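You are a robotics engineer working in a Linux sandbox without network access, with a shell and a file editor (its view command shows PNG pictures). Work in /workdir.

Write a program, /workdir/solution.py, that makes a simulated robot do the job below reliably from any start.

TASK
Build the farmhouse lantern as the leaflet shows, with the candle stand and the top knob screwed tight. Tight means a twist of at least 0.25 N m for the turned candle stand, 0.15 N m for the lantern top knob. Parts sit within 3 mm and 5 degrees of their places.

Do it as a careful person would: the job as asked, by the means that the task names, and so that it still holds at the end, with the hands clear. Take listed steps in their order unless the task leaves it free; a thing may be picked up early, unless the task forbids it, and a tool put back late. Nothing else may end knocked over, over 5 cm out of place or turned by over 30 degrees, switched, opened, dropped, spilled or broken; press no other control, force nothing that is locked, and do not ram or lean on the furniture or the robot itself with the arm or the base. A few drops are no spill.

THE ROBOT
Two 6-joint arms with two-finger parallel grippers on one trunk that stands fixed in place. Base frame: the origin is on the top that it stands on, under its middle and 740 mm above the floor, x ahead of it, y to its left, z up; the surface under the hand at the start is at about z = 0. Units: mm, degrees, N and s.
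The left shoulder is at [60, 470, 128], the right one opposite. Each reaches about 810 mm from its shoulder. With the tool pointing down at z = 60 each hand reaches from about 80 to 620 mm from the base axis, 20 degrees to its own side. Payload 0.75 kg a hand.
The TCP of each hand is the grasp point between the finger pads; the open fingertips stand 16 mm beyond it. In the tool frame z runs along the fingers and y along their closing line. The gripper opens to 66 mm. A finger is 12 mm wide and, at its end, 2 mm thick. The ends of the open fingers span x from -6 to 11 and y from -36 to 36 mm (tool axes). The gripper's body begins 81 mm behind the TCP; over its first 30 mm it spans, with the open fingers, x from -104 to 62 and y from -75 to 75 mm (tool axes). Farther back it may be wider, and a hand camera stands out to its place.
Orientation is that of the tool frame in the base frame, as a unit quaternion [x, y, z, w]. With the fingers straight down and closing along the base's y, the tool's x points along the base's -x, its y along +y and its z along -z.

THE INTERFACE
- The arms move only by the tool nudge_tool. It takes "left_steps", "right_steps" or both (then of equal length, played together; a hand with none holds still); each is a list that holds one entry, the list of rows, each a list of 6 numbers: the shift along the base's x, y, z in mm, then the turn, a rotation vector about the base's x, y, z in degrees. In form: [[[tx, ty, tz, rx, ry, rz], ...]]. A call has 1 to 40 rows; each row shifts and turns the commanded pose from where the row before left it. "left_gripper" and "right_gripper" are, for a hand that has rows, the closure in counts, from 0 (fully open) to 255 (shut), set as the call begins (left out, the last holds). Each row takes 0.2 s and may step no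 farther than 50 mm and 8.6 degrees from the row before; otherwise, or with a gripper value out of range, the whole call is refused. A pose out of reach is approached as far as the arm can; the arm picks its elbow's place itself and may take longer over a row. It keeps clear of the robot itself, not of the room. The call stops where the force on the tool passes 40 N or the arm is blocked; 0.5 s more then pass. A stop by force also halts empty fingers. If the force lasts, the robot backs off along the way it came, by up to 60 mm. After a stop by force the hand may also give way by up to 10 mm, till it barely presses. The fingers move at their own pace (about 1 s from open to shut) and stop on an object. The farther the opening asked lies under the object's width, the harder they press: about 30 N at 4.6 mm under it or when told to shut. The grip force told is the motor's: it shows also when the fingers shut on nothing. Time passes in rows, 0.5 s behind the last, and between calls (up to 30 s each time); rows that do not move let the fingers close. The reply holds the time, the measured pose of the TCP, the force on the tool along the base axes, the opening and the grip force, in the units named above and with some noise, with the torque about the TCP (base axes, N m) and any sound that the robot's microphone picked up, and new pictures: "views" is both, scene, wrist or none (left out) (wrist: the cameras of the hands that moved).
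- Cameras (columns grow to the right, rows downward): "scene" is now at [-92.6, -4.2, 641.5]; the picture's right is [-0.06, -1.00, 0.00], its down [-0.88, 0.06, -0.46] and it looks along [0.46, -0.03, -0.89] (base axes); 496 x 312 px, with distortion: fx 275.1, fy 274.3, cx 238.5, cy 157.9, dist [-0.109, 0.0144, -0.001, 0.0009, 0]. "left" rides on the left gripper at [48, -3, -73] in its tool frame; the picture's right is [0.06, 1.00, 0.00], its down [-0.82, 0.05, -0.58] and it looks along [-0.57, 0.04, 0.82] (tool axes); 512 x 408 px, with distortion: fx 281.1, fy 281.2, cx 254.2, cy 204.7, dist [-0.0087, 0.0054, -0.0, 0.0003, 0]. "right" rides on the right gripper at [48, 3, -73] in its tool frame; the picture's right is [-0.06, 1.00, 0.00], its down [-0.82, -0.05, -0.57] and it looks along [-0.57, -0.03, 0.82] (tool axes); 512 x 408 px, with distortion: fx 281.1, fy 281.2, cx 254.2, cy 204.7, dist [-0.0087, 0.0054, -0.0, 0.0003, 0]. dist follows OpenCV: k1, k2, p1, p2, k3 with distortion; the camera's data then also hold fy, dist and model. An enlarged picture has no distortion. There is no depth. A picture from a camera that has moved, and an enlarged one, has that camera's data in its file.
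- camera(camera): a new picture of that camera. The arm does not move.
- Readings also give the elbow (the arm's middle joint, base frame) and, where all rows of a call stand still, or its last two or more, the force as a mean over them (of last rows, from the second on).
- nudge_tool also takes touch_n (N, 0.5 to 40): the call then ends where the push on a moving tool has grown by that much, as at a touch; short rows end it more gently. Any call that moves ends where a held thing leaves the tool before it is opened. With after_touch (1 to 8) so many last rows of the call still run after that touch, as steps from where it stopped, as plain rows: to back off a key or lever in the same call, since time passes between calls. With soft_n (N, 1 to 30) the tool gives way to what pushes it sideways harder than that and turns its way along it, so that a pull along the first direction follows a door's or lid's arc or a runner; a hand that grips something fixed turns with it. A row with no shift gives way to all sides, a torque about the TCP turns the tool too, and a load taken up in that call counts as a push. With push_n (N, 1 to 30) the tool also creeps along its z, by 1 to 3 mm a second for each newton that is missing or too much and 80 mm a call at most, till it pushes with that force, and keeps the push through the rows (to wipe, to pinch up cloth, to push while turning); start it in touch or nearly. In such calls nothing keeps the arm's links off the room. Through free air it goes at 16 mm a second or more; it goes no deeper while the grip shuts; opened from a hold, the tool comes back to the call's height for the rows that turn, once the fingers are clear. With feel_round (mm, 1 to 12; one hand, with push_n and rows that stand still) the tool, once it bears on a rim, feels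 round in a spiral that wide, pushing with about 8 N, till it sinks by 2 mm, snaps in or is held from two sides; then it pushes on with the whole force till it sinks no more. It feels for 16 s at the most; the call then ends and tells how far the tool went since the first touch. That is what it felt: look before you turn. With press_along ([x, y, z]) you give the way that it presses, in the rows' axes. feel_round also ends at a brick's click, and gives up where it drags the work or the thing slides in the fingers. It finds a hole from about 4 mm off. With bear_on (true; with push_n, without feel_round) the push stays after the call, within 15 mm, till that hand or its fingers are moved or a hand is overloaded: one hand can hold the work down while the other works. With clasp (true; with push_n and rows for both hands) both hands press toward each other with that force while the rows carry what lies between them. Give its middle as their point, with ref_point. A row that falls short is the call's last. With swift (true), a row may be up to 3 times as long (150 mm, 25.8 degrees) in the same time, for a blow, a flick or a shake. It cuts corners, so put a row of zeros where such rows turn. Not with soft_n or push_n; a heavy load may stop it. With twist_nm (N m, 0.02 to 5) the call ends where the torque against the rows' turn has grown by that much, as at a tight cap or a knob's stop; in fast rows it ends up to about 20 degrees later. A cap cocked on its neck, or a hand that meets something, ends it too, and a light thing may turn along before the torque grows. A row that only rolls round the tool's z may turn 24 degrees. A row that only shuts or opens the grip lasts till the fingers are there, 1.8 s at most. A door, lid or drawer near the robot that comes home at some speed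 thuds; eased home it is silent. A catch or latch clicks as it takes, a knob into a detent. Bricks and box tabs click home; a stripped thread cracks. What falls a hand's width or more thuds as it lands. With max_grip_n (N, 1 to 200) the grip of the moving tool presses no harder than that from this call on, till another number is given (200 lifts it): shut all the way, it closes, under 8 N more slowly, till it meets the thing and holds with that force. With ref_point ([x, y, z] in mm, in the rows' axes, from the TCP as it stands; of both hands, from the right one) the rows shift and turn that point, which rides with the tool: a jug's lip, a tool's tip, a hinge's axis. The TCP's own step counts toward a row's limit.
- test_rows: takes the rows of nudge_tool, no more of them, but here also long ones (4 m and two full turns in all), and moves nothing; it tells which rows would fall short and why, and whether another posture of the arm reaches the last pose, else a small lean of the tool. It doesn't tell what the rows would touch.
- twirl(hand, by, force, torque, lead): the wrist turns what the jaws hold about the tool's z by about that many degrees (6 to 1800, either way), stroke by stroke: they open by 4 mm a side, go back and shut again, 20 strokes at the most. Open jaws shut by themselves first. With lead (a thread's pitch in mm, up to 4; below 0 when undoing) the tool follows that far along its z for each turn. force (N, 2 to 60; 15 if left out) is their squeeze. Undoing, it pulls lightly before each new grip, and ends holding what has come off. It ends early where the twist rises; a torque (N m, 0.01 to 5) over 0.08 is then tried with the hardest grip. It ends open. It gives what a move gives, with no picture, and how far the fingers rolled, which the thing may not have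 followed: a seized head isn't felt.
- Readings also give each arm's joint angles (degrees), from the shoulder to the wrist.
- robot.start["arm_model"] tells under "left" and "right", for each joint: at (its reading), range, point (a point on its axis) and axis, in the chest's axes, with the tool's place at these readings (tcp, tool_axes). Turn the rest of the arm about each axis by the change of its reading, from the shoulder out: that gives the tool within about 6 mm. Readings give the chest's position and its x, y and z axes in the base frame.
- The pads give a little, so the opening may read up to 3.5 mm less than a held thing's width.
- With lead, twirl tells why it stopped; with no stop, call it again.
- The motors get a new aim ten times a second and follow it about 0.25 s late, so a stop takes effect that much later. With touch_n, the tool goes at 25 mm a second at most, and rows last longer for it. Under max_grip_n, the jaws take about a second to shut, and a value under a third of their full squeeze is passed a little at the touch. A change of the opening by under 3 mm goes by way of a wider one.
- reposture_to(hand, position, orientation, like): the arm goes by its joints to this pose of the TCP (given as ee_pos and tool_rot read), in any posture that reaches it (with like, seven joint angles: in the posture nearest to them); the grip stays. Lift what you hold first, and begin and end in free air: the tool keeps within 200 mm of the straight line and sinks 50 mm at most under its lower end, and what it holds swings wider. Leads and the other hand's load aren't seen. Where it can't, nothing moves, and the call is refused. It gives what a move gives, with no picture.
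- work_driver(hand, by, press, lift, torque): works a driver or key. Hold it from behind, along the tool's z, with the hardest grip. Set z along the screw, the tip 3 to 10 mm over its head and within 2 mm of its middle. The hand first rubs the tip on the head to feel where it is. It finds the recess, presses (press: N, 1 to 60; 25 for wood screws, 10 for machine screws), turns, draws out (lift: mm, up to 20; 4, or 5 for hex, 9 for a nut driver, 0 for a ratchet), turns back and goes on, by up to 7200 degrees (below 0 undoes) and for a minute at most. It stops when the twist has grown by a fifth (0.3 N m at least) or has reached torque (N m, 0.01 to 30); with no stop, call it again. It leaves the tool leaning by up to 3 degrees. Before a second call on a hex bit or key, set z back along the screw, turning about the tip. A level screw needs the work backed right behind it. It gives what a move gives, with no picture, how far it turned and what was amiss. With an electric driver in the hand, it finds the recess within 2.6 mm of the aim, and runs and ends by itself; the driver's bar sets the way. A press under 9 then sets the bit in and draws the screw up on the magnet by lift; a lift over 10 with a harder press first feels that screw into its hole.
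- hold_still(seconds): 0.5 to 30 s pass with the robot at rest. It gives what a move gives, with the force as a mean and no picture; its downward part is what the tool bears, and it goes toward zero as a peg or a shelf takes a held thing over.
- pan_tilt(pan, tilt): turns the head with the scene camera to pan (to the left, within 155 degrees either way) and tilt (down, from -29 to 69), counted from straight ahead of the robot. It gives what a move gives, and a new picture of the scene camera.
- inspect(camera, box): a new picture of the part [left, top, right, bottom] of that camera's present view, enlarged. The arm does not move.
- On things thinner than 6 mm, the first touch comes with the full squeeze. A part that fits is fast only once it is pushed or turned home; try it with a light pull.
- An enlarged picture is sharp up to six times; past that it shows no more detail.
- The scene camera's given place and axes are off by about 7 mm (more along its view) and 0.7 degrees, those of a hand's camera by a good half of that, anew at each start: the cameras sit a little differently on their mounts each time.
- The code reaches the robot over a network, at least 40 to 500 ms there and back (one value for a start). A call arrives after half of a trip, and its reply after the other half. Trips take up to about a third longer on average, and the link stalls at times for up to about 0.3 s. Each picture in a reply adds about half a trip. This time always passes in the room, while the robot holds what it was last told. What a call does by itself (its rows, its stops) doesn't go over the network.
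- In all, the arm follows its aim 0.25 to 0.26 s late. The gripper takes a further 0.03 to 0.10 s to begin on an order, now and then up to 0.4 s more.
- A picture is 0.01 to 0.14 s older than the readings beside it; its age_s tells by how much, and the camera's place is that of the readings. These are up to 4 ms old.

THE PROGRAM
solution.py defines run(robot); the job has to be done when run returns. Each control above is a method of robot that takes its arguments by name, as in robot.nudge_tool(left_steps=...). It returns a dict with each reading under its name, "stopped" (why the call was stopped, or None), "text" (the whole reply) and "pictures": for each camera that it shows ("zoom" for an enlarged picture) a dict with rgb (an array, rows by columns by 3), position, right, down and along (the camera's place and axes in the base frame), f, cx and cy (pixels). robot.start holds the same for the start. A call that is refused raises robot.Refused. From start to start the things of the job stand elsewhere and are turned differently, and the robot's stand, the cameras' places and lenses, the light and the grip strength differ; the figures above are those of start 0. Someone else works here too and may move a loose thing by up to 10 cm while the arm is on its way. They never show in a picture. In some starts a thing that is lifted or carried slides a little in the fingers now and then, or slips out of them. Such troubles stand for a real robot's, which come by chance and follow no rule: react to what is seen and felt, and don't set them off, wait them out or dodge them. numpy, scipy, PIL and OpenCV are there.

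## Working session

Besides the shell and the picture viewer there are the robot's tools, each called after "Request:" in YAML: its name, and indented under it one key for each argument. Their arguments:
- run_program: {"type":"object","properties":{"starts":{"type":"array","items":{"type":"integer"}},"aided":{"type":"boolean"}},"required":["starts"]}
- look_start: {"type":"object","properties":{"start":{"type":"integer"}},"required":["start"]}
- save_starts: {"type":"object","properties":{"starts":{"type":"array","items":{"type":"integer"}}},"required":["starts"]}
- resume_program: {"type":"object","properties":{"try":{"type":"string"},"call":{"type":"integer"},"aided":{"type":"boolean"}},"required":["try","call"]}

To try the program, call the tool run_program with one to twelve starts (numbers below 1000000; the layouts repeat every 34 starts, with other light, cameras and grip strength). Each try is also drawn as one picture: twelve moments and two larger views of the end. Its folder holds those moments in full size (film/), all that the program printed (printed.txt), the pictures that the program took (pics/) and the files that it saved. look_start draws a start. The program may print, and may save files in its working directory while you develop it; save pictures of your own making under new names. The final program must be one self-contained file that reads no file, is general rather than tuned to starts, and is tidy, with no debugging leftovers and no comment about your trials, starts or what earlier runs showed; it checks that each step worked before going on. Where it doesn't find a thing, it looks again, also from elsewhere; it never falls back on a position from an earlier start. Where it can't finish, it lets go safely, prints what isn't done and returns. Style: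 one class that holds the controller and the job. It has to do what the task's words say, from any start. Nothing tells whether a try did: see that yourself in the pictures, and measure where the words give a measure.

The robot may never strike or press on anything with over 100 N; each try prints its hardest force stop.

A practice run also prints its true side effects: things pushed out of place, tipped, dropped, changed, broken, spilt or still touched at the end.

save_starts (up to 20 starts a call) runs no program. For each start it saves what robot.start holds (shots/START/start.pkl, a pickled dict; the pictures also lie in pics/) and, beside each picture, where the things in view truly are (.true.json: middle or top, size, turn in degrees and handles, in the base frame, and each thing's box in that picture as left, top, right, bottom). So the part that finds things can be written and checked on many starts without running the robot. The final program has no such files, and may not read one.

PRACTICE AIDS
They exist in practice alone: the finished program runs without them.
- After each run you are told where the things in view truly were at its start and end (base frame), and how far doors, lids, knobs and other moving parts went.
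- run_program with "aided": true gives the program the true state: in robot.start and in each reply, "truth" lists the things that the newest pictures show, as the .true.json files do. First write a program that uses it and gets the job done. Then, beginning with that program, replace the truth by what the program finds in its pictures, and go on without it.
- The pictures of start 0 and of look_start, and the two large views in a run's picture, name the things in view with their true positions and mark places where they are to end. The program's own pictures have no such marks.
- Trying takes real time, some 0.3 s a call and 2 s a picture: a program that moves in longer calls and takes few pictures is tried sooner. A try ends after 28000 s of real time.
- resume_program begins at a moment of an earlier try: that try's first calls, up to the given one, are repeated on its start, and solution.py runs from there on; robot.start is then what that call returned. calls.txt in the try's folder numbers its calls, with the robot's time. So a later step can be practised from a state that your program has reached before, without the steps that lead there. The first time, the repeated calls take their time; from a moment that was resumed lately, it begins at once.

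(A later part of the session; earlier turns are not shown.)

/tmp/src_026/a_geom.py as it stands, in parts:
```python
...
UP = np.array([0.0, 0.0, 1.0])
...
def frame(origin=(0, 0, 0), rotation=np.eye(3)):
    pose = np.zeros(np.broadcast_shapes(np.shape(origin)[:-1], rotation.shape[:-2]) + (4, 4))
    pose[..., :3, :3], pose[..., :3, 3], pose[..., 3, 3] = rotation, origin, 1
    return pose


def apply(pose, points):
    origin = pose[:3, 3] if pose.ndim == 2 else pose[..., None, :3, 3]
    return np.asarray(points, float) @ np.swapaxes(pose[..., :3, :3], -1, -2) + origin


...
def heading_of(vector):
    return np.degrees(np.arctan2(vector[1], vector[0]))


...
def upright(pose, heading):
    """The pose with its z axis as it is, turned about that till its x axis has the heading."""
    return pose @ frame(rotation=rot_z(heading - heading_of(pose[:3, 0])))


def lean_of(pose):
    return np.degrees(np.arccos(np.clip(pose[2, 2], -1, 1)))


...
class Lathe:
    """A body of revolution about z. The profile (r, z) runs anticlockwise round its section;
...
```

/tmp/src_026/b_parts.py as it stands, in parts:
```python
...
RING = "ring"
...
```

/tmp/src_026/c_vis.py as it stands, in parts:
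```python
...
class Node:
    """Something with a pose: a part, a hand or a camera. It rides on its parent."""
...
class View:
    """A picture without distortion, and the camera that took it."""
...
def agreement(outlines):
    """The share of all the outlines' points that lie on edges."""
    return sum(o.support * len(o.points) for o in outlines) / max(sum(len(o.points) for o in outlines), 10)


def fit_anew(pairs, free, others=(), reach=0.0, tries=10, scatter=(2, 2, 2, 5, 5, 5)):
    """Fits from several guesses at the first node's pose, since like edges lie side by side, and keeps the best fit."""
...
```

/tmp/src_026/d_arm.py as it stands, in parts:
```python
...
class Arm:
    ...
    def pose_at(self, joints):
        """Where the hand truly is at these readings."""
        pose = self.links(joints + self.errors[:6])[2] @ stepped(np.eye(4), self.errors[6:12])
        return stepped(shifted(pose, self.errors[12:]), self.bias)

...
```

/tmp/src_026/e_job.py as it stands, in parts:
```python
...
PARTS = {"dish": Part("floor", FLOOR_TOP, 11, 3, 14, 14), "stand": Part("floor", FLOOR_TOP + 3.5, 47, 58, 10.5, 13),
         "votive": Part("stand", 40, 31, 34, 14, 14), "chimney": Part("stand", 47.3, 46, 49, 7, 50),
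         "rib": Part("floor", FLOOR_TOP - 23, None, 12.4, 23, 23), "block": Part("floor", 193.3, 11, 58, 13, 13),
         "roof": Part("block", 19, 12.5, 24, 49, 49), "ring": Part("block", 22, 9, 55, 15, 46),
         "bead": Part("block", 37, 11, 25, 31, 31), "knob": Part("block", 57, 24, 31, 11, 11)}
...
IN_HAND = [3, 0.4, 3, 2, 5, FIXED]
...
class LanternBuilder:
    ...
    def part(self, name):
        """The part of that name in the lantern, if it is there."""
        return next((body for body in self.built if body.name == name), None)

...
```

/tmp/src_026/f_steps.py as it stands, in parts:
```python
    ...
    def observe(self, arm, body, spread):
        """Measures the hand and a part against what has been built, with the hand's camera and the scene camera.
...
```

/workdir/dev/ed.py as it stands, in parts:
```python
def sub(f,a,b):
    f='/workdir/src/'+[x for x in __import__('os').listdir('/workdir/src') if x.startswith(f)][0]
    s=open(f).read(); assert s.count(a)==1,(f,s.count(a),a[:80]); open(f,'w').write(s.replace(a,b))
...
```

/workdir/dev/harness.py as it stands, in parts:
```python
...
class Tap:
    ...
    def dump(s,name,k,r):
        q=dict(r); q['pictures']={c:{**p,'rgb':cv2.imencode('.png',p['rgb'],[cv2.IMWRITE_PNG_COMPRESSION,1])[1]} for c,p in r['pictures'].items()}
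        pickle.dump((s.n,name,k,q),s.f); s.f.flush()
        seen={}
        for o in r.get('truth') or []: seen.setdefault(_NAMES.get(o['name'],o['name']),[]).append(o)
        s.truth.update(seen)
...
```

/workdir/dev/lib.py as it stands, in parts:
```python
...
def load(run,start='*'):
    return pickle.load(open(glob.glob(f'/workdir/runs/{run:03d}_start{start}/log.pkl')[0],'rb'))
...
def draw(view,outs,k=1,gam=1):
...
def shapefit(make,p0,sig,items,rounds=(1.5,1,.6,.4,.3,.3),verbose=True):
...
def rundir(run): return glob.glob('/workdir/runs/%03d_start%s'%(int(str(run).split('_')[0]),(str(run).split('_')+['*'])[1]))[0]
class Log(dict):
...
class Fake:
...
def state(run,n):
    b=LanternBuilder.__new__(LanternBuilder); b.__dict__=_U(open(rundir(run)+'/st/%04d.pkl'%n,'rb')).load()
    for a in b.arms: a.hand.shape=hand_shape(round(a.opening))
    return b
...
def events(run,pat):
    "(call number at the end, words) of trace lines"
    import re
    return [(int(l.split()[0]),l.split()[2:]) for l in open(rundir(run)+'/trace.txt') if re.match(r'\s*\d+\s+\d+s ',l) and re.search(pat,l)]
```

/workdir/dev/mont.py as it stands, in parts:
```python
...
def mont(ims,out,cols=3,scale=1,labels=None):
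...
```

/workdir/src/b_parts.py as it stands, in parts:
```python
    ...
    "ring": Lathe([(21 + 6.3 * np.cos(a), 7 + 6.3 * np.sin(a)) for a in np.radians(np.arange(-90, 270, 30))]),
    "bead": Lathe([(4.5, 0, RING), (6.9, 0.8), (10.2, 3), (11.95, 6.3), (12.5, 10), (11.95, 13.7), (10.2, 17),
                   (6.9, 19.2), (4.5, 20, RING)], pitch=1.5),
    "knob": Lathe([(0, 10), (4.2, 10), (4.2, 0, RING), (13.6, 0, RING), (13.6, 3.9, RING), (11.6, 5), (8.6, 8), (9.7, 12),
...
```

```bash
cd /workdir && cat dev/tr.sh; grep -n CHECKPOINT runs/026_start1/trace.txt | tail -8; W=210 dev/tr.sh 26 1 'observe|rel |lower|wiggle|seated|MISHAP|best_carry|CHECK|sight_load' 400 900 | grep -v '^ *[slr]:' | head -120
```

```text
#!/bin/bash
# tr.sh RUN pattern [from to] : filtered trace
f=$(ls -d /workdir/runs/$(printf %03d $((10#${1%%_*})))_start${2:-*} | head -1)/trace.txt
awk -v a=${4:-0} -v b=${5:-99999} '{ if ($2 ~ /s$/ && $1+0>0) n=$1+0; if (n>=a && n<=b) print }' $f | grep -E "$3" | sed -E 's/\[[0-9]+ calls [0-9.]+s\]//; s/ +/ /g; s/\(3,0.40,3,2,5,0.01\)//; s/\(1,1,2,2,2,2\)//' | cut -c1-${W:-210}
389: 386   788s ==== CHECKPOINT rib real 995s cpu 126s
452: 445   940s ==== CHECKPOINT rib real 1210s cpu 168s
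486: 479  1000s ==== CHECKPOINT block real 1296s cpu 181s
519: 512  1054s ==== CHECKPOINT roof real 1365s cpu 189s
660: 666  1304s ==== CHECKPOINT ring real 1706s cpu 251s
711: 716  1402s ==== CHECKPOINT bead real 1811s cpu 268s
774: 782  1502s ==== CHECKPOINT knob real 1961s cpu 284s
979:1002  2033s ==== CHECKPOINT knob real 2536s cpu 313s
 411 871s best_carry rib (rib) -> (3.88,left,[-3.9 -8.2 56.6],rib) 
 421 895s sight_load left -> moved [ 0.1 -0.4 0.4 -0.1 -0.1 0. ] l:rib 0.98/131 w 12.9
 427 913s observe left rib  -> agree 0.88 bias [ 2.7 1.7 -0. 0.1 -0.1 0.5] body [-1.9 -0.4 0.8 -0.3 1.3 -0. ]
 rel [ -7.8 -43. 145.6] true [ -8. -43. 146.] tilt 1.5/2 yaw -99.0
 431 917s observe left rib  -> agree 0.86 bias [ 1.6 1.9 -0.2 -0.1 -0.1 0.5] body [-0. -0. 0.1 -0. 0.5 -0. ]
 rel [ -6.6 -45.7 135.1] true [ -6. -46. 135.] tilt 0.4/0 yaw -99.0
 436 928s sight_load left -> moved [-0. 0.1 -0. 0.5 0.3 -0. ] l:rib 0.89/116 w 12.9
 436 928s lower left rib 11 0.06 -> 19.06 xy [0.5 0.3] F [-2. 7.4 5.4] rel [ -7.7 -46. 125.1] true [ -7. -47. 126.] tilt 0.7/1 yaw -99.0
 438 933s sight_load left -> moved [ 0.1 -0. -0. -0.3 0.1 -0. ] l:rib 0.93/98 w 12.9
 438 933s wiggle left rib 9 [0. 0.] -> 5.43 xy [-0.9 -1.4] F [-0.1 2.9 -0.8] rel [ -8.2 -44.9 111.6] true [ -8. -45. 112.] tilt 0.4/0 yaw -99.0
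 440 937s sight_load left -> moved [ 0. 0. 0. 0.2 0.3 -0. ] l:rib 0.93/94 w 12.9
 440 937s lower left rib -5.00 0.15 -> -0.39 xy [-0.3 -0.2] F [-1.9 6.1 4.8] rel [ -8.2 -45.6 105.8] true [ -7. -46. 106.] tilt 0.8/1 yaw -99.0
 445 940s observe left rib (0.20,0.20,2,1,1,1) -> agree 0.78 bias [ 0.9 0.1 0.3 -0. 0.1 0.8] body [ 0. 0.1 0.5 0.9 1. -1.4]
 rel [ -7.5 -43.8 106. ] true [ -8. -43. 106.] tilt 1.4/1 yaw -100.0
 445 940s seated rib rib 2.30 -> True [0.3 0.2 0.5] lean 1.4
 445 940s ==== CHECKPOINT rib real 1210s cpu 168s
 446 940s best_carry block (block) -> (0.55,right,[-0. -2. 21.4],block) 
 456 968s sight_load right -> moved [ 0.1 -0. 0.1 0.3 -0.1 -0. ] r:blo 0.95/206 w 57.2
 461 974s observe right block  -> agree 0.94 bias [ 0.2 0.5 -0.3 0.2 0.5 -0.3] body [-0.2 0. 0.1 -0.1 0. 0. ]
 rel [ 3.7 0.4 259.4] true [ 3. 0. 259.] tilt 1.0/2 yaw -99.0
 466 981s observe right block  -> agree 0.95 bias [ 1. 0.2 -0.5 -0.2 0.5 0.1] body [-0.1 0. 0. -0. -0. 0. ]
 rel [ 0. 1.6 245.5] true [ 0. 1. 244.] tilt 0.5/1 yaw -98.0
 472 993s sight_load right -> moved [ 0.1 0. -0. 0.1 -0. -0. ] r:blo 0.95/205 w 57.2
 472 993s lower right block 1 0.06 -> 0.50 xy [ 0.3 -0.1] F [ 0.2 1. -1.9] rel [ 0.2 -0.4 227.8] true [ 0. -1. 228.] tilt 0.2/0 yaw -99.0
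 474 996s sight_load right -> moved [ 0.1 0. -0. 0.1 0. -0. ] r:blo 0.96/205 w 57.2
 474 996s lower right block -5.00 0.15 -> 0.19 xy [-0.1 1.3] F [3.3 3.6 3.8] rel [ -0.2 0.6 227.5] true [ 0. 0. 227.] tilt 0.9/1 yaw -99.0
 479 1000s observe right block (1,1,2,2,2,1) -> agree 0.95 bias [-0.1 -0.3 -0.8 0. 0.3 0.1] body [-0.1 -1. -0.6 0.2 -0. 0.2]
 rel [ 0.2 0.9 226.7] true [ 0. 0. 227.] tilt 0.2/0 yaw -100.0
 479 1000s seated block block 2.30 -> True [ 0.1 1. -0.6] lean 0.2
 479 1000s ==== CHECKPOINT block real 1296s cpu 181s
 480 1000s best_carry roof (roof) -> (1.01,right,[-2.6 -2.6 22.4],roof) 
 489 1021s sight_load right -> moved [0.1 0. 0.2 0.2 0.1 0. ] r:roo 0.99/132 w 22.8
 494 1029s observe right roof  -> agree 0.97 bias [-0.8 1.2 -0.2 0. 0.5 0.1] body [-0.1 0. -0. 0. -0.1 0. ]
 rel [ 2.1 3.2 288.7] true [ 2. 3. 289.] tilt 1.4/1 yaw 4.0
 499 1034s observe right roof  -> agree 0.98 bias [-1.5 0.9 0.4 0.1 0.6 -0.3] body [-0. 0. -0. -0. 0.1 0. ]
 rel [ -0.9 0.2 274.4] true [ 0. 0. 274.] tilt 0.8/1 yaw 3.0
 505 1046s sight_load right -> moved [-0. -0. -0. 0. 0. -0.] r:roo 0.97/131 w 22.8
 505 1046s lower right roof 37 0.06 -> 35.65 xy [-0.4 -0.2] F [-1.7 -3.7 -4.8] rel [ -1.4 0.7 257. ] true [ -1. 0. 256.] tilt 0.2/0 yaw 3.0
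 507 1050s sight_load right -> moved [-0. -0. 0. 0.1 0.1 0. ] r:roo 0.98/123 w 22.8
 507 1050s lower right roof -5.00 0.15 -> 1.31 xy [0.5 0.6] F [0.1 0.1 3.1] rel [ -0.7 1.6 222.6] true [ 0. 1. 222.] tilt 1.0/1 yaw 3.0
 512 1054s observe right roof (1,1,2,2,2,1) -> agree 0.98 bias [-1.1 0.9 -0.6 -0.5 0.1 -0. ] body [-0.6 -0. 0.8 -0. 0. 0. ]
 rel [ 0.8 0.8 221.7] true [ 0. 0. 222.] tilt 0.5/0 yaw 3.0
 512 1054s seated roof roof 2.30 -> True [-0.6 0.2 0.8] lean 0.1
 512 1054s ==== CHECKPOINT roof real 1365s cpu 189s
 513 1054s best_carry ring (ring) -> (6.13,left,[ 1. 1.7 19.4],ring) 
 525 1086s sight_load left -> moved [ 0.2 -0.2 0.4 0.7 -0. 0. ] l:rin 0.87/128 w 54.9
 525 1086s put left ring MISHAP the ring cannot be put in place as it is held 
 525 1086s work_on ring MISHAP the ring cannot be put in place as it is held 
 527 1088s sight_load left -> moved [ 0.1 -0. -0. -0.4 -0. 0. ] l:rin 0.89/128 w 54.9
 557 1108s best_carry ring (ring) -> (10.98,left,[-0.1 0.1 19.6],ring) 
 567 1145s sight_load right -> moved [ 0.6 -0.3 0.6 3. -0.2 -0. ] r:rin 0.82/109 w 52.2
 573 1157s best_carry ring (ring) -> (6.17,left,[-1.7 1. 19.4],ring) 
 582 1181s sight_load left -> moved [-0.3 0.2 -0.2 0.2 -0. 0. ] l:rin 0.82/114 w 52.4
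 587 1186s observe left ring  -> agree 0.82 bias [ 2.2 1.8 -1.6 0. -0.2 0. ] body [-2.4 0.2 1.3 -1.6 0.7 -0. ]
 rel [ 4.6 -0.1 292.7] true [ 5. -2. 292.] tilt 2.6/2 yaw 50.0
 593 1194s observe left ring  -> agree 0.82 bias [ 1.7 1.6 -0.1 0. -0.1 -0. ] body [-0. -0. 0. -0.1 0. -0. ]
 rel [ 0.2 0.9 279.2] true [ 1. -1. 278.] tilt 0.5/2 yaw 50.0
 600 1203s observe left ring  -> agree 0.78 bias [ 0.7 2. 1.2 -0.2 -0.1 -0.2] body [ 0.3 -0.1 -0.1 0.4 0.4 0. ]
 rel [ -0.1 0.3 241.7] true [ 1. -1. 239.] tilt 0.3/2 yaw 50.0
 600 1203s put left ring MISHAP the ring has turned too far in the fingers 
 600 1203s work_on ring MISHAP the ring has turned too far in the fingers 
 602 1207s sight_load left -> moved [-0.2 0.1 -0. -0. -0.2 0. ] l:rin 0.83/118 w 52.4
 632 1231s best_carry ring (ring) -> (11.77,left,[-1.9 -0.5 19.4],ring) 
 640 1268s sight_load left -> moved [-0.1 0.1 0.2 -0.6 -0.3 0. ] l:rin 0.83/128 w 53.6
 645 1275s observe left ring  -> agree 0.76 bias [ 1.2 2. 1.7 0. 0.2 -0. ] body [-0.2 -0.1 -0.1 0.8 -0.7 0. ]
 rel [ 2.6 -2.4 295.8] true [ 3. -2. 294.] tilt 2.5/4 yaw 40.0
 649 1279s observe left ring  -> agree 0.79 bias [ 1. 2. 1. 0.1 0.3 -0. ] body [ 0.5 0.2 -0.5 0.9 0.2 0. ]
 rel [ -0.5 0.4 273. ] true [ -1. 0. 272.] tilt 1.0/1 yaw 40.0
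 656 1289s observe left ring  -> agree 0.76 bias [ 0.8 1.6 1.1 0.1 0.1 -0. ] body [ 0.7 0.1 -0.1 -0.6 1.5 -0. ]
 rel [ 0.5 1.4 243.6] true [ -1. 2. 243.] tilt 1.2/1 yaw 40.0
 659 1296s sight_load left -> moved [ 0.1 -0.1 -0.1 0.2 -0.1 -0. ] l:rin 0.85/103 w 53.6
 659 1296s lower left ring 3 0.06 -> 2.22 xy [0.2 0.3] F [ 3. -6.9 2.7] rel [ 0.8 0.7 225.5] true [ 0. 1. 225.] tilt 0.3/2 yaw 40.0
 661 1299s sight_load left -> moved [ 0.4 -0.1 0.2 -1.1 0.3 0. ] l:rin 0.85/101 w 53.5
 661 1299s lower left ring -5.00 0.15 -> 0.65 xy [0.2 0.5] F [ 2.9 -4.6 2.9] rel [ 0.9 0.9 223.9] true [ 0. 1. 223.] tilt 1.0/0 yaw 40.0
 666 1304s observe left ring (1,1,2,2,2,1) -> agree 0.76 bias [1.1 1.9 0.7 0.2 0. 0.1] body [ 0.2 0.3 1.1 -2.6 0.5 0. ]
 rel [ 0.8 1. 224. ] true [ 0. 1. 223.] tilt 2.6/0 yaw 40.0
 666 1304s seated ring ring 2.30 -> True [ 0.1 -0.1 1.1] lean 2.7
 666 1304s ==== CHECKPOINT ring real 1706s cpu 251s
 667 1304s best_carry bead (bead) -> (9.97,right,[ 5.7 5.7 17.9],bead) 
 677 1333s sight_load right -> moved [ 0.2 0.1 -0.3 0.2 -0.2 -0. ] r:bea 1.00/69 w 23.8
 683 1344s best_carry bead (bead) -> (0.18,left,[ 1.9 3.2 20.9],bead) 
 696 1377s sight_load left -> moved [-0.1 0.1 0.1 -0.7 -0.1 0. ] l:bea 0.97/58 w 23.4
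 701 1384s observe left bead  -> agree 0.80 bias [ 1.7 2. 1.2 0.1 -0. -0. ] body [-0. -0. -0. -0. 0.1 -0. ]
 rel [ 5.5 -0.3 307.6] true [ 6. -1. 306.] tilt 1.6/2 yaw 144.0
 705 1387s observe left bead  -> agree 0.83 bias [1.7 1.6 1. 0.2 0.1 0. ] body [-0. -0. -0. -0.2 0.1 0. ]
 rel [ -0.1 -0.6 276.3] true [ 0. -1. 275.] tilt 0.2/0 yaw 144.0
 709 1395s sight_load left -> moved [-0. 0. 0. 0.1 -0.1 0. ] l:bea 0.93/59 w 23.2
 709 1395s lower left bead 19 0.06 -> 19.02 xy [0.2 0.6] F [ 1.5 -1.4 -0.1] rel [ 0.1 1.2 260.1] true [ 0. 0. 259.] tilt 0.2/1 yaw 144.0
 711 1398s sight_load left -> moved [-0. 0. -0. -0. 0. -0.] l:bea 0.96/55 w 23.2
 711 1398s lower left bead -5.00 0.15 -> 1.32 xy [0.4 0.8] F [ 0.8 -2.7 3.7] rel [ 0. 1.6 242.4] true [ 0. 1. 241.] tilt 0.6/1 yaw 144.0
 716 1402s observe left bead (1,1,2,2,2,1) -> agree 0.90 bias [ 1.5 1.3 0.6 0.1 -0.1 0.3] body [-0.5 0.3 0.9 -0.2 -0.1 -0. ]
 rel [ 0.2 1.1 241.6] true [ 0. 1. 241.] tilt 0.4/0 yaw 144.0
 716 1402s seated bead bead 2.30 -> True [-0. 0.5 0.9] lean 0.2
 716 1402s ==== CHECKPOINT bead real 1811s cpu 268s
 717 1402s best_carry knob (knob) -> (0.88,left,[ 1. 3.6 33.9],knob) 
 728 1424s sight_load left -> moved [ 0.6 -0.1 0.3 0. -0. -0. ] l:kno 1.00/133 w 30.1
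 733 1430s observe left knob  -> agree 0.98 bias [ 2.3 0.2 -0.2 -0.3 0.1 -0.1] body [ 0.1 0. -0.2 -0.1 -0.2 -0. ]
 rel [ 4.7 -0.4 296.6] true [ 6. -1. 295.] tilt 1.1/1 yaw 133.0
 739 1437s observe left knob  -> agree 0.99 bias [ 0.2 -0.2 0.5 0.5 0.1 0.2] body [ 0.2 -0. -0.2 0.1 -0.3 -0. ]
 rel [ -3.4 -0.1 287.1] true [ -1. 0. 285.] tilt 1.2/1 yaw 132.0
 742 1445s sight_load left -> moved [-0.3 0. 0.2 -0.1 0.2 -0. ] l:kno 0.98/132 w 30.1
 742 1445s lower left knob 2.50 0.06 -> 8.91 xy [0. 0.6] F [-0.5 0.4 0.8] rel [ -2.1 0.6 280.5] true [ 0. 0. 278.] tilt 0.4/0 yaw 127.0
 744 1450s sight_load left -> moved [-0.4 -0. -0. -0. 0.4 0. ] l:kno 0.98/131 w 30.1
 744 1450s wiggle left knob 0.50 [0. 0.] -> 8.69 xy [-0.1 0.3] F [ 0.3 -0.7 4.4] rel [ -2.1 0.4 280.3] true [ 0. 0. 278.] tilt 0.9/0 yaw 127.0
 750 1454s observe left knob  -> agree 0.99 bias [ 0.2 -1.9 -4.9 1. 0.1 0.2] body [-0.4 0. 0.1 -0.2 1. -0. ]
 rel [ -3. -0.8 283.1] true [ 0. 0. 286.] tilt 1.8/1 yaw 127.0
 756 1466s sight_load left -> moved [ 0. -0. -0. 0.1 0. 0. ] l:kno 0.98/130 w 30.1
 756 1466s lower left knob 2.50 0.06 -> 3.14 xy [0.4 0.7] F [ 3. -4.2 1. ] rel [ -3.1 1.2 275.5] true [ 0. 2. 279.] tilt 0.1/1 yaw 128.0
 758 1468s sight_load left -> moved [ 0. -0. -0. 0.1 0. -0. ] l:kno 0.98/130 w 30.1
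 758 1468s lower left knob 0.50 0.15 -> 2.95 xy [0.3 0.5] F [ 0.9 -1.2 -0.8] rel [ -3.1 1.1 275.3] true [ 0. 2. 279.] tilt 0.6/1 yaw 128.0
 763 1472s observe left knob (1,1,2,2,2,1) -> agree 0.87 bias [-0.6 -1.5 0.4 0.5 -0.1 0.3] body [-0.8 0.6 3.2 -0. 0.1 -0.7]
 rel [ -3.2 0.2 280.8] true [ 0. 0. 278.] tilt 0.5/0 yaw 127.0
 763 1472s seated knob knob 2.30 -> False [0.1 1. 8.7] lean 0.1
 768 1484s sight_load left -> moved [-0.2 -0. -0.3 0.2 0.4 -0. ] l:kno 1.00/137 w 30.6
 768 1484s wiggle left knob -4.50 (0,0) -> 8.23 xy [-0.8 -0. ] F [ 0.3 -1.1 7.5] rel [ -3.3 -0.6 280.3] true [ 0. 0. 278.] tilt 1.6/0 yaw 128.0
 773 1488s observe left knob (1,1,2,2,2,1) -> agree 0.89 bias [-0.4 -1.9 1.1 0.9 -0.1 0.3] body [-1.1 0.7 3.6 -0. -0. -0.1]
 rel [ -3.2 -0.3 281. ] true [ 0. 0. 278.] tilt 0.7/0 yaw 128.0
 773 1488s seated knob knob 3.00 -> False [0.1 1.3 9.1] lean 0.0
 777 1498s sight_load left -> moved [ 0.1 -0.1 0.1 -0.1 0.4 -0. ] l:kno 0.97/129 w 30.3
 777 1498s wiggle left knob -4.50 (0,0) -> 8.98 xy [-0.1 0.6] F [-1.8 1.9 2.2] rel [ -3.1 -0.3 280.9] true [ 0. 1. 278.] tilt 1.4/0 yaw 128.0
```

```bash
cd /workdir && cat dev/ov.py; cat dev/mont.py; python3 dev/ov.py 026_1 699 700 701 731 732 733 raw 0.9
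```

```text
from lib import *
run=rundir(sys.argv[1]); raw='raw' in sys.argv or 'enh' in sys.argv; ns=[int(a) for a in sys.argv[2:] if a.isdigit()]; sc=([float(a) for a in sys.argv[2:] if '.' in a]+[1])[0]
L=Log(sys.argv[1]); ns=[n for n in ns if L[n][2]["pictures"]]; os.path.exists("/workdir/pics/m.png") and os.remove("/workdir/pics/m.png")
ims=[cv2.imread(f'{run}/ov/{n:04d}.jpg')[...,::-1] if not raw and os.path.exists(f'{run}/ov/{n:04d}.jpg') else L.pic(n)['rgb'] for n in ns]
if 'enh' in sys.argv: ims=[np.clip((i-np.percentile(i,25)*.7)*255/(np.percentile(i,93)-np.percentile(i,25)*.7),0,255).astype(np.uint8) for i in ims]
mont(ims,'/workdir/pics/m.png',min(len(ims),3) if len(ims)!=4 else 2,sc,[str(n) for n in ns])
import sys,pickle,re,numpy as np,cv2
from PIL import Image
def mont(ims,out,cols=3,scale=1,labels=None):
    H=max(i.shape[0] for i in ims);W=max(i.shape[1] for i in ims); rows=(len(ims)+cols-1)//cols
    M=np.zeros((rows*H,cols*W,3),np.uint8)
    for k,im in enumerate(ims):
        im=np.ascontiguousarray(im).copy()
        if im.ndim==2: im=np.dstack([im]*3)
        if labels: cv2.putText(im,labels[k],(4,16),0,.55,(255,255,0),1,cv2.LINE_AA)
        M[k//cols*H:k//cols*H+im.shape[0],k%cols*W:k%cols*W+im.shape[1]]=im
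    if scale!=1: M=cv2.resize(M,None,fx=scale,fy=scale,interpolation=cv2.INTER_AREA if scale<1 else cv2.INTER_CUBIC)
    Image.fromarray(M).save(out)
if __name__=='__main__':
    st,log=pickle.load(open(sys.argv[1]+'/log.pkl','rb')); ims=[];lb=[]
    for i,(n,tag,k,r) in enumerate(log):
        if re.search(sys.argv[2],tag):
            for c,p in r['pictures'].items(): ims.append(p['rgb']);lb.append(f'{i} {tag}')
    mont(ims,'/workdir/pics/m.png',int(sys.argv[3]) if len(sys.argv)>3 else 3,float(sys.argv[4]) if len(sys.argv)>4 else 1,lb)
```

View /workdir/pics/m.png

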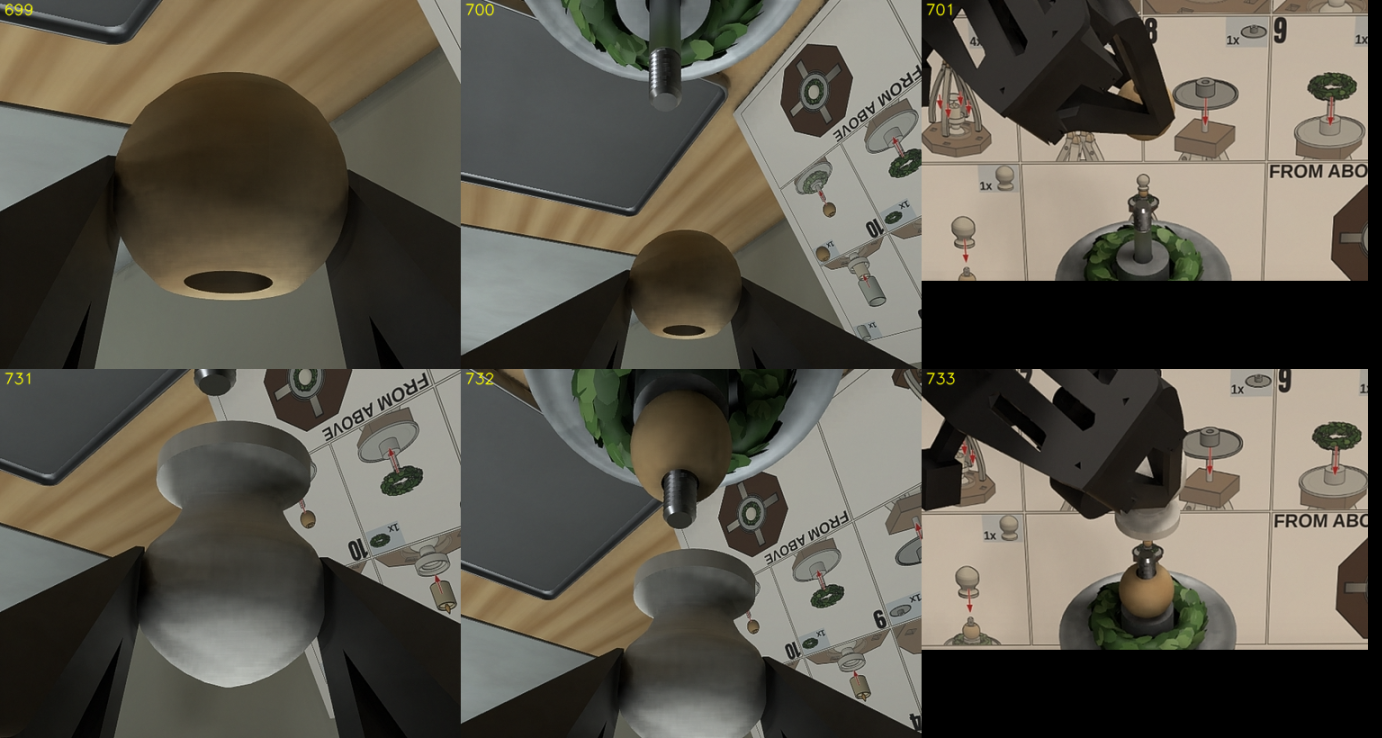

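```bash
cd /workdir && cat > dev/ob.py <<'EOF'
"collects the observe moments of runs"
from lib import *
import re
NAMES={'floor':'lantern floor','dish':'small glass dish','votive':'flameless votive','chimney':'glass chimney','rib':'lantern rib','block':'lantern crown block','roof':'tin lantern roof','ring':'boxwood ring','bead':'large spacer bead','stand':'turned candle stand','knob':'lantern top knob'}
def collect(run):
    L=Log(run); out=[]; T={}; last=-1; hist={}
    for n in sorted(L):
        seen={}
        for o in L[n][2].get('truth') or []: seen.setdefault(o['name'],[]).append(o)
        T={**T,**seen}; hist[n]=(T,set(seen))
    for n,w in events(run,r's observe '):
        if not os.path.exists(rundir(run)+'/st/%04d.pkl'%(n-3)): continue
        fresh=hist[n][1]|hist[n-1][1]|hist[n-2][1]
        out.append(dict(run=run,n=n,arm=w[1],name=w[2],held=w[3].startswith('(3,'),pics=[L[k][2]['pictures']['zoom'] for k in (n-2,n-1,n)],truth=hist[n][0],fresh=fresh))
    return out
def moments(runs):
    out=[]
    for r in runs:
        f='/tmp/ob_%s.pkl'%r
        if not os.path.exists(f): pickle.dump(collect(r),open(f,'wb'))
        out+=pickle.load(open(f,'rb'))
    return out
def pic(p): return {**p,'rgb':cv2.imdecode(p['rgb'],1)}
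class Pics:
    Refused=Fake.Refused
    def __init__(s,m): s.p=list(m['pics'])
    def inspect(s,**k): return {'pictures':{'zoom':pic(s.p.pop(0))}}
def setup(m):
    b=state(m['run'],m['n']-3); b.robot=Pics(m); arm=b.left if m['arm']=='left' else b.right
    body=arm.load if m['held'] else [x for x in b.built if x.name==m['name']][-1]
    return b,arm,body
def centre(body):
    c=body.shape.corners; return apply(body.pose,(c.min(0)+c.max(0))/2)
def tr(m,name,near=None):
    os_=m['truth'][NAMES[name]]
    return min(os_,key=lambda o:0 if near is None else np.linalg.norm(np.array(o['centre'])-near))
R26=['026_%d'%k for k in (1,2,3,4,6,9)]
if __name__=='__main__':
    M=moments(R26)
    print(collections.Counter((m['name'],m['held']) for m in M))
    print(M[-1]['truth'][NAMES['knob']])
EOF
cd dev && time python3 ob.py
```

```text
Counter({('ring', True): 51, ('rib', True): 49, ('knob', True): 29, ('rib', False): 26, ('block', True): 21, ('chimney', True): 20, ('bead', True): 19, ('stand', True): 18, ('ring', False): 13, ('dish', True): 12, ('votive', True): 12, ('block', False): 12, ('roof', True): 12, ('roof', False): 10, ('bead', False): 9, ('dish', False): 6, ('stand', False): 6, ('votive', False): 6, ('chimney', False): 6, ('knob', False): 6})
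[{'name': 'lantern top knob', 'centre': [241.0, 504.0, 18.0], 'size': [32.0, 32.0, 40.0], 'yaw': 151.0, 'tilt': 108, 'foot_top_z': [-4.0, 40.0]}]
real	0m2.612s
user	0m1.393s
sys	0m0.947s
```

```bash
cd /workdir/dev && cat > s1.py <<'EOF'
from ob import *
M=moments(R26)
def items(name,cams,maxn=24):
    out=[]
    ms=[m for m in M if m['name']==name]
    for m in ms[::max(1,len(ms)//maxn)]:
        b,arm,body=setup(m); sc=Node('scene',b.scene.pose)
        vs=[View(pic(m['pics'][0]),Node('h',arm.camera.pose)),View(pic(m['pics'][2]),sc)]
        x=Node(name,body.pose,body.shape); x.pivot=body.shape.middle
        o=fit_anew([(vs[0],x)],{x:[3,3,3,3,3,.01]},[arm.hand],reach=3)[0]
        if o.support>.6: out.append((vs[0],x,[3,3,3,3,3,.01],arm.hand))
    return out
import lib
name=sys.argv[1]; it=items(name,0); print(len(it))
if name=='bead':
    zs=[0,1.5,3.5,6,8,10]
    def make(p):
        half=[(p[0],0,RING),(p[1],0,RING)]+[(p[2+i],z*p[-1]/10) for i,z in enumerate(zs[1:])]
        return Lathe(half+[(r[0],2*p[-1]-r[1])+r[2:] for r in half[-2::-1]],pitch=1.5)
    p0=[4.5,7.5,9.1,10.6,11.8,12.3,12.5,10]; sig=[.5,1,1,1,1,1,0,1]
if name=='knob':
    zs=[8,10,12,14,16,18,20,22,24,26,28,30,32,34,36,38]
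    def make(p):
        return Lathe([(0,10),(4.2,10),(4.2,0,RING),(p[0],0,RING),(p[0],p[1],RING),(p[2],6)]+[(p[3+i],z) for i,z in enumerate(zs)]+[(0,p[-1])],pitch=1.5)
    p0=[14,4,10.5,8.8,9.2,10,11.6,13.2,14.7,15.7,16,16,16,15.7,15.2,14.3,12.6,10.2,6.8,40]; sig=[1]*20; sig[3+8]=0
    
hand={id(x):h for v,x,f,h in it}
_O=Outline
class O2(_O):
    def __init__(s,v,b,o=()): _O.__init__(s,v,b,[hand[id(b)]] if id(b) in hand else o)
lib.Outline=O2
p,outs=shapefit(make,p0,sig,[i[:3] for i in it],rounds=(1.2,1,.8,.6,.4,.3,.3,.25))
mont([draw(o.view,[o]) for o in outs[::max(1,len(outs)//6)][:6]],'/workdir/pics/m.png',3,.9)
EOF
time python3 s1.py bead
```

```text
24
[ 4.49  7.46  9.05 10.64 11.85 12.29 12.5  10.02] 
 sd [0.04 0.05 0.06 0.06 0.08 0.1  0.   0.05] 
 support [0.97, 0.97, 0.98, 0.97, 0.99, 0.82, 0.99, 1.0, 0.93, 0.94, 0.96, 0.87, 0.74, 1.0, 1.0, 0.96, 0.97, 0.97, 0.97, 0.97, 0.99, 1.0, 0.8, 0.96]
real	0m11.949s
user	0m11.150s
sys	0m0.719s
```

View /workdir/pics/m.png

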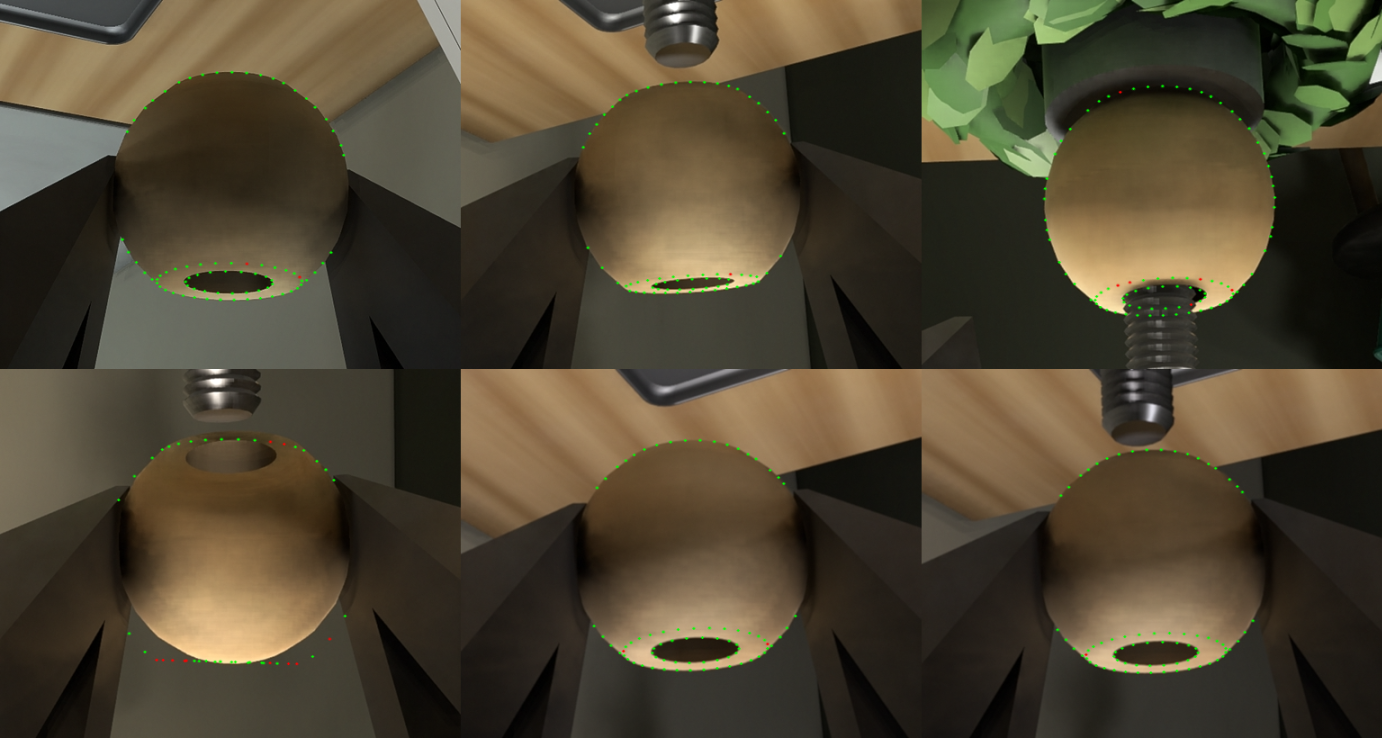

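```bash
cd /workdir/dev && time python3 s1.py knob
```

```text
35
[13.64  3.91 10.96  9.07  9.05  9.86 11.13 12.69 14.42 15.37 15.67 16.   15.62 15.57 15.12 13.95 12.25 10.02  6.93 40.82] 
 sd [0.03 0.03 0.15 0.06 0.04 0.04 0.05 0.06 0.04 0.04 0.13 0.   0.08 0.07 0.07 0.09 0.11 0.13 0.18 0.11] 
 support [1.0, 1.0, 1.0, 1.0, 0.99, 0.99, 0.98, 0.99, 0.98, 0.99, 0.97, 1.0, 1.0, 1.0, 1.0, 0.99, 1.0, 0.98, 0.99, 0.98, 1.0, 0.98, 0.98, 0.98, 0.98, 0.95, 0.97, 0.98, 0.96, 0.98, 1.0, 0.98, 1.0, 1.0, 0.98]
real	0m18.378s
user	0m17.563s
sys	0m0.714s
```

View /workdir/pics/m.png

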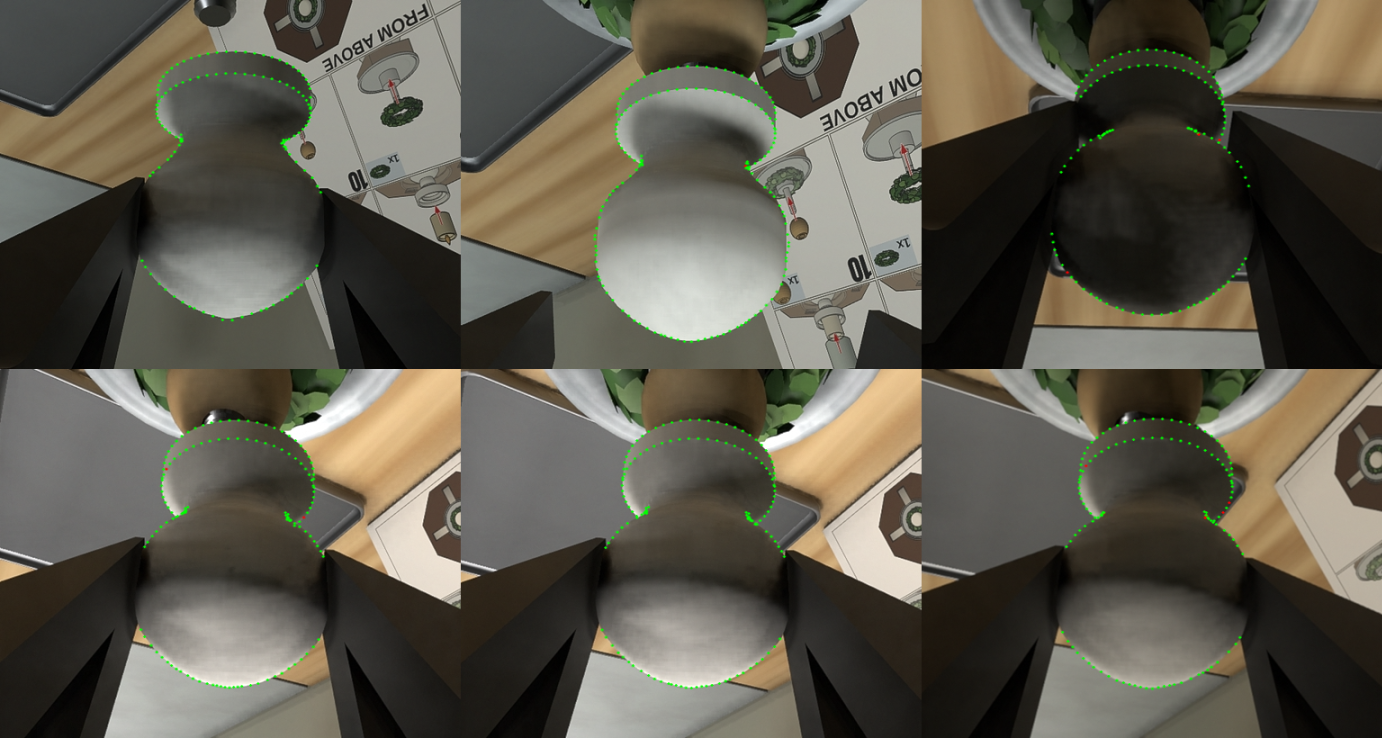

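```bash
cd /workdir && cat dev/ed.py && python3 - <<'EOF'
import sys; sys.path.insert(0,'dev')
from ed import *
sub('b','''    "bead": Lathe([(4.5, 0, RING), (6.9, 0.8), (10.2, 3), (11.95, 6.3), (12.5, 10), (11.95, 13.7), (10.2, 17),
                   (6.9, 19.2), (4.5, 20, RING)], pitch=1.5),''','''    "bead": Lathe([(4.5, 0, RING), (7.5, 0, RING), *((np.sqrt(12.5 ** 2 - z ** 2), 10 + z) for z in range(-8, 9, 2)),
                   (7.5, 20, RING), (4.5, 20, RING)], pitch=1.5),''')
EOF
cd dev && cat > s2.py <<'EOF'
from ob import *
import multiprocessing as mp, time
def error(m,b,body):
    base=b.part('block') if body.name in('roof','ring','bead','knob') else b.floor
    rel=centre(body)-centre(base); tb=np.array(tr(m,base.name)['centre'])
    return rel-(np.array(tr(m,body.name,tb+rel)['centre'])-tb)
def one(a):
    m,mode=a
    b,arm,body=setup(m)
    if NAMES[body.name] not in m['fresh']: return None
    if 'nominal' in mode:
        for x in b.built:
            if x.name in('block','roof','ring','bead') and x is not body: x.local=upright(frame(PARTS[x.name].seat*UP),heading_of(x.local[:3,0]))
        arm.bias=np.zeros(6); arm.hand.pose=arm.pose_at(arm.joints)
    e0=error(m,b,body); t=time.process_time()
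    if m['held']: outs=b.observe(arm,body,IN_HAND)
    else: outs=b.observe(arm,body,[0.2, 0.2, 2, 1, 1, 1] if body.name == "rib" else [1, 1, 2, 2, 2, 1])
    e=error(m,b,body)
    return dict(run=m['run'],n=m['n'],name=body.name,held=m['held'],e0=e0,e=e,agree=agreement(outs),t=time.process_time()-t,lean=lean_of(body.pose),tl=tr(m,body.name,centre(body))['tilt'],h=tr(m,body.name,centre(body))['centre'][2],bl=tr(m,'block')['tilt'])
def report(R,show=2.2):
    for name in PARTS:
        for held in (True,False):
            r=[x for x in R if x['name']==name and x['held']==held]
            if not r: continue
            E=np.array([x['e'] for x in r]); E0=np.array([x['e0'] for x in r]); h=np.hypot(*E[:,:2].T); h0=np.hypot(*E0[:,:2].T)
            print('%-7s %d n=%2d before xy %.1f/%.1f | xy med %.1f max %.1f  z mean %.1f sd %.1f  mean xy %s t %.1f'%(name,held,len(r),np.median(h0),h0.max(),np.median(h),h.max(),E[:,2].mean(),E[:,2].std(),E[:,:2].mean(0).round(1),np.mean([x['t'] for x in r])))
    for x in R:
        if np.hypot(*x['e'][:2])>show or abs(x['e'][2])>show+.5: print('  ',x['run'],x['n'],x['name'],int(x['held']),x['e0'].round(1),x['e'].round(1),'ag %.2f lean %.0f/%d h %d bl %d'%(x['agree'],x['lean'],x['tl'],x['h'],x['bl']))
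if __name__=='__main__':
    names=sys.argv[1].split(',') if sys.argv[1]!='all' else list(PARTS); mode=sys.argv[2:]
    M=[m for m in moments(R26) if m['name'] in names]
    with mp.Pool(2) as p: R=[r for r in p.map(one,[(m,mode) for m in M],1) if r]
    pickle.dump(R,open('/tmp/s2.pkl','wb')); report(R,99 if 'q' in mode else 2.2)
EOF
time python3 s2.py roof,ring,bead,knob nominal
```

```text
def sub(f,a,b):
    f='/workdir/src/'+[x for x in __import__('os').listdir('/workdir/src') if x.startswith(f)][0]
    s=open(f).read(); assert s.count(a)==1,(f,s.count(a),a[:80]); open(f,'w').write(s.replace(a,b))
def method(f,name,new):
    "replaces a method of the builder"
    import re
    f='/workdir/src/'+[x for x in __import__('os').listdir('/workdir/src') if x.startswith(f)][0]
    s=open(f).read(); m=list(re.finditer(r'^    def %s\(.*?(?=^    def |^    @|^    # ---|^\S|\Z)'%name,s,re.S|re.M)); assert len(m)==1,(name,len(m))
    open(f,'w').write(s[:m[0].start()]+(new.strip('\n')+'\n\n' if new else '')+s[m[0].end():])multiprocessing.pool.RemoteTraceback: 
"""
Traceback (most recent call last):
  File "/workdir/dev/s2.py", line 15, in one
    e0=error(m,b,body); t=time.process_time()
  File "/workdir/dev/s2.py", line 5, in error
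    rel=centre(body)-centre(base); tb=np.array(tr(m,base.name)['centre'])
                     ~~~~~~^^^^^^
  File "/workdir/dev/ob.py", line 33, in centre
    c=body.shape.corners; return apply(body.pose,(c.min(0)+c.max(0))/2)
      ^^^^^^^^^^
AttributeError: 'NoneType' object has no attribute 'shape'
"""

The above exception was the direct cause of the following exception:

Traceback (most recent call last):
  File "/workdir/dev/s2.py", line 32, in <module>
    with mp.Pool(2) as p: R=[r for r in p.map(one,[(m,mode) for m in M],1) if r]
                                        ~~~~~^^^^^^^^^^^^^^^^^^^^^^^^^^^^^
AttributeError: 'NoneType' object has no attribute 'shape'

real	1m51.833s
user	3m32.753s
sys	0m0.632s
```

```bash
cd /workdir/dev && sed -i "s/    if NAMES\[body.name\] not in m\['fresh'\]: return None/    if NAMES[body.name] not in m['fresh'] or (body.name in('roof','ring','bead','knob') and not b.part('block')): return None/" s2.py && time python3 s2.py roof,ring,bead,knob nominal
```

```text
roof    1 n=12 before xy 1.0/4.2 | xy med 0.6 max 0.9  z mean -0.0 sd 0.3  mean xy [-0.2 -0.1] t 1.1
roof    0 n= 6 before xy 1.0/1.4 | xy med 0.5 max 1.0  z mean -0.2 sd 0.0  mean xy [-0.3  0.1] t 2.2
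ring    1 n=51 before xy 2.0/6.7 | xy med 1.1 max 2.1  z mean -0.9 sd 0.8  mean xy [-0.1 -0.2] t 1.5
ring    0 n= 7 before xy 1.4/2.3 | xy med 1.4 max 2.0  z mean -1.7 sd 0.5  mean xy [-0.2 -0.3] t 2.4
bead    1 n=19 before xy 2.5/7.9 | xy med 1.1 max 8.9  z mean 0.8 sd 0.9  mean xy [-0.9 -1.1] t 1.1
bead    0 n= 5 before xy 1.0/1.0 | xy med 0.8 max 3.5  z mean -4.8 sd 8.2  mean xy [-1.  0.] t 1.7
knob    1 n=29 before xy 3.0/6.2 | xy med 3.8 max 5.4  z mean 3.1 sd 1.6  mean xy [-3.1 -0.3] t 1.5
knob    0 n= 6 before xy 0.1/1.0 | xy med 0.8 max 1.0  z mean 0.1 sd 0.5  mean xy [-0.6  0.1] t 1.7
   026_2 552 bead 1 [-0.5 -1.3  0.9] [-1.5 -2.8  2.3] ag 0.96 lean 3/2 h 293 bl 0
   026_2 654 knob 1 [-1.   2.9  2.9] [-4.4 -1.7  4.4] ag 0.91 lean 2/2 h 298 bl 0
   026_2 659 knob 1 [-0.7  2.7  2.5] [-2.3 -1.2  2.1] ag 0.91 lean 1/1 h 281 bl 0
   026_2 673 knob 1 [-1.2  1.8  2. ] [-3.3 -1.7  2.3] ag 0.97 lean 3/3 h 281 bl 0
   026_2 686 knob 1 [1.6 5.3 3.3] [-4.1 -0.5  2. ] ag 0.94 lean 1/1 h 280 bl 1
   026_2 700 knob 1 [2.  5.9 8.6] [0.1 0.2 5.4] ag 0.88 lean 0/1 h 284 bl 1
   026_4 895 bead 1 [-1.4 -0.  -0.1] [-2.3 -3.1  2.2] ag 0.96 lean 2/2 h 299 bl 0
   026_4 912 bead 1 [-2.  -1.3  1.2] [-1.8 -2.4  2.5] ag 0.89 lean 13/19 h 275 bl 0
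   026_4 924 bead 1 [-1.4 -1.8  1.6] [-4.1 -7.9  2.1] ag 0.68 lean 2/31 h 274 bl 0
   026_6 1037 knob 1 [0.4 4.2 2.4] [-4.2  0.1  3.5] ag 0.98 lean 3/3 h 298 bl 0
   026_6 1041 knob 1 [-0.2  3.   1.5] [-4.  -0.9  1.8] ag 0.97 lean 1/1 h 281 bl 0
   026_6 1052 knob 1 [-0.3  3.6  1.6] [-3.4 -0.   1.6] ag 0.98 lean 1/1 h 283 bl 0
   026_6 1064 knob 1 [-0.7  3.9  1.3] [-4.  -0.6  2.7] ag 0.96 lean 0/0 h 285 bl 0
   026_6 1088 knob 1 [4.8 3.1 8.7] [ 2.8 -0.8  6.7] ag 0.96 lean 2/2 h 285 bl 2
   026_6 1100 knob 1 [2.4 3.3 5.7] [-2.8 -0.8  3. ] ag 0.97 lean 1/1 h 282 bl 1
   026_9 678 bead 0 [ -1.  -0. -19.] [ -3.5  -0.2 -21.1] ag 0.66 lean 2/1 h 259 bl 0
   026_9 705 knob 1 [-0.9  2.4  2. ] [-3.8 -0.2  2.6] ag 0.97 lean 3/3 h 298 bl 0
   026_9 710 knob 1 [-1.4  2.6  2.5] [-5.  -0.3  3.9] ag 0.97 lean 1/1 h 283 bl 0
   026_9 724 knob 1 [-0.7  2.8  2.3] [-3.4  0.5  2.5] ag 0.97 lean 1/2 h 281 bl 0
   026_9 737 knob 1 [-1.1  2.2  2.9] [-5.3 -0.   4.4] ag 0.97 lean 1/1 h 281 bl 0
   026_9 751 knob 1 [-0.7  2.7  2.1] [-4.3  0.3  3.1] ag 0.94 lean 1/1 h 281 bl 0
   026_9 762 knob 1 [-1.7  2.7  2.2] [-5.4 -0.1  3.6] ag 0.95 lean 1/1 h 281 bl 0
   026_9 776 knob 1 [-1.5  2.5  1.9] [-4.9  0.2  3.2] ag 0.96 lean 1/2 h 281 bl 0
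   026_9 837 knob 1 [-2.6  1.2  2. ] [-4.8 -0.1  3.2] ag 0.95 lean 1/0 h 285 bl 0
   026_9 848 knob 1 [-2.   1.8  2.7] [-3.2  0.5  2.9] ag 0.94 lean 1/0 h 284 bl 0
   026_9 861 knob 1 [-2.6  1.4  2.6] [-4.6  0.3  3.2] ag 0.94 lean 1/0 h 282 bl 0
   026_9 873 knob 1 [-2.7  1.9  2. ] [-5.   0.5  3.4] ag 0.96 lean 0/1 h 286 bl 0
   026_9 885 knob 1 [-1.5 -0.   9.5] [-1.6 -0.   4.8] ag 0.95 lean 1/1 h 285 bl 1
   026_9 899 knob 1 [-1.6 -0.2 10.1] [-1.2  0.4  7.5] ag 0.95 lean 2/2 h 287 bl 2
real	1m49.764s
user	3m26.947s
sys	0m0.570s
```

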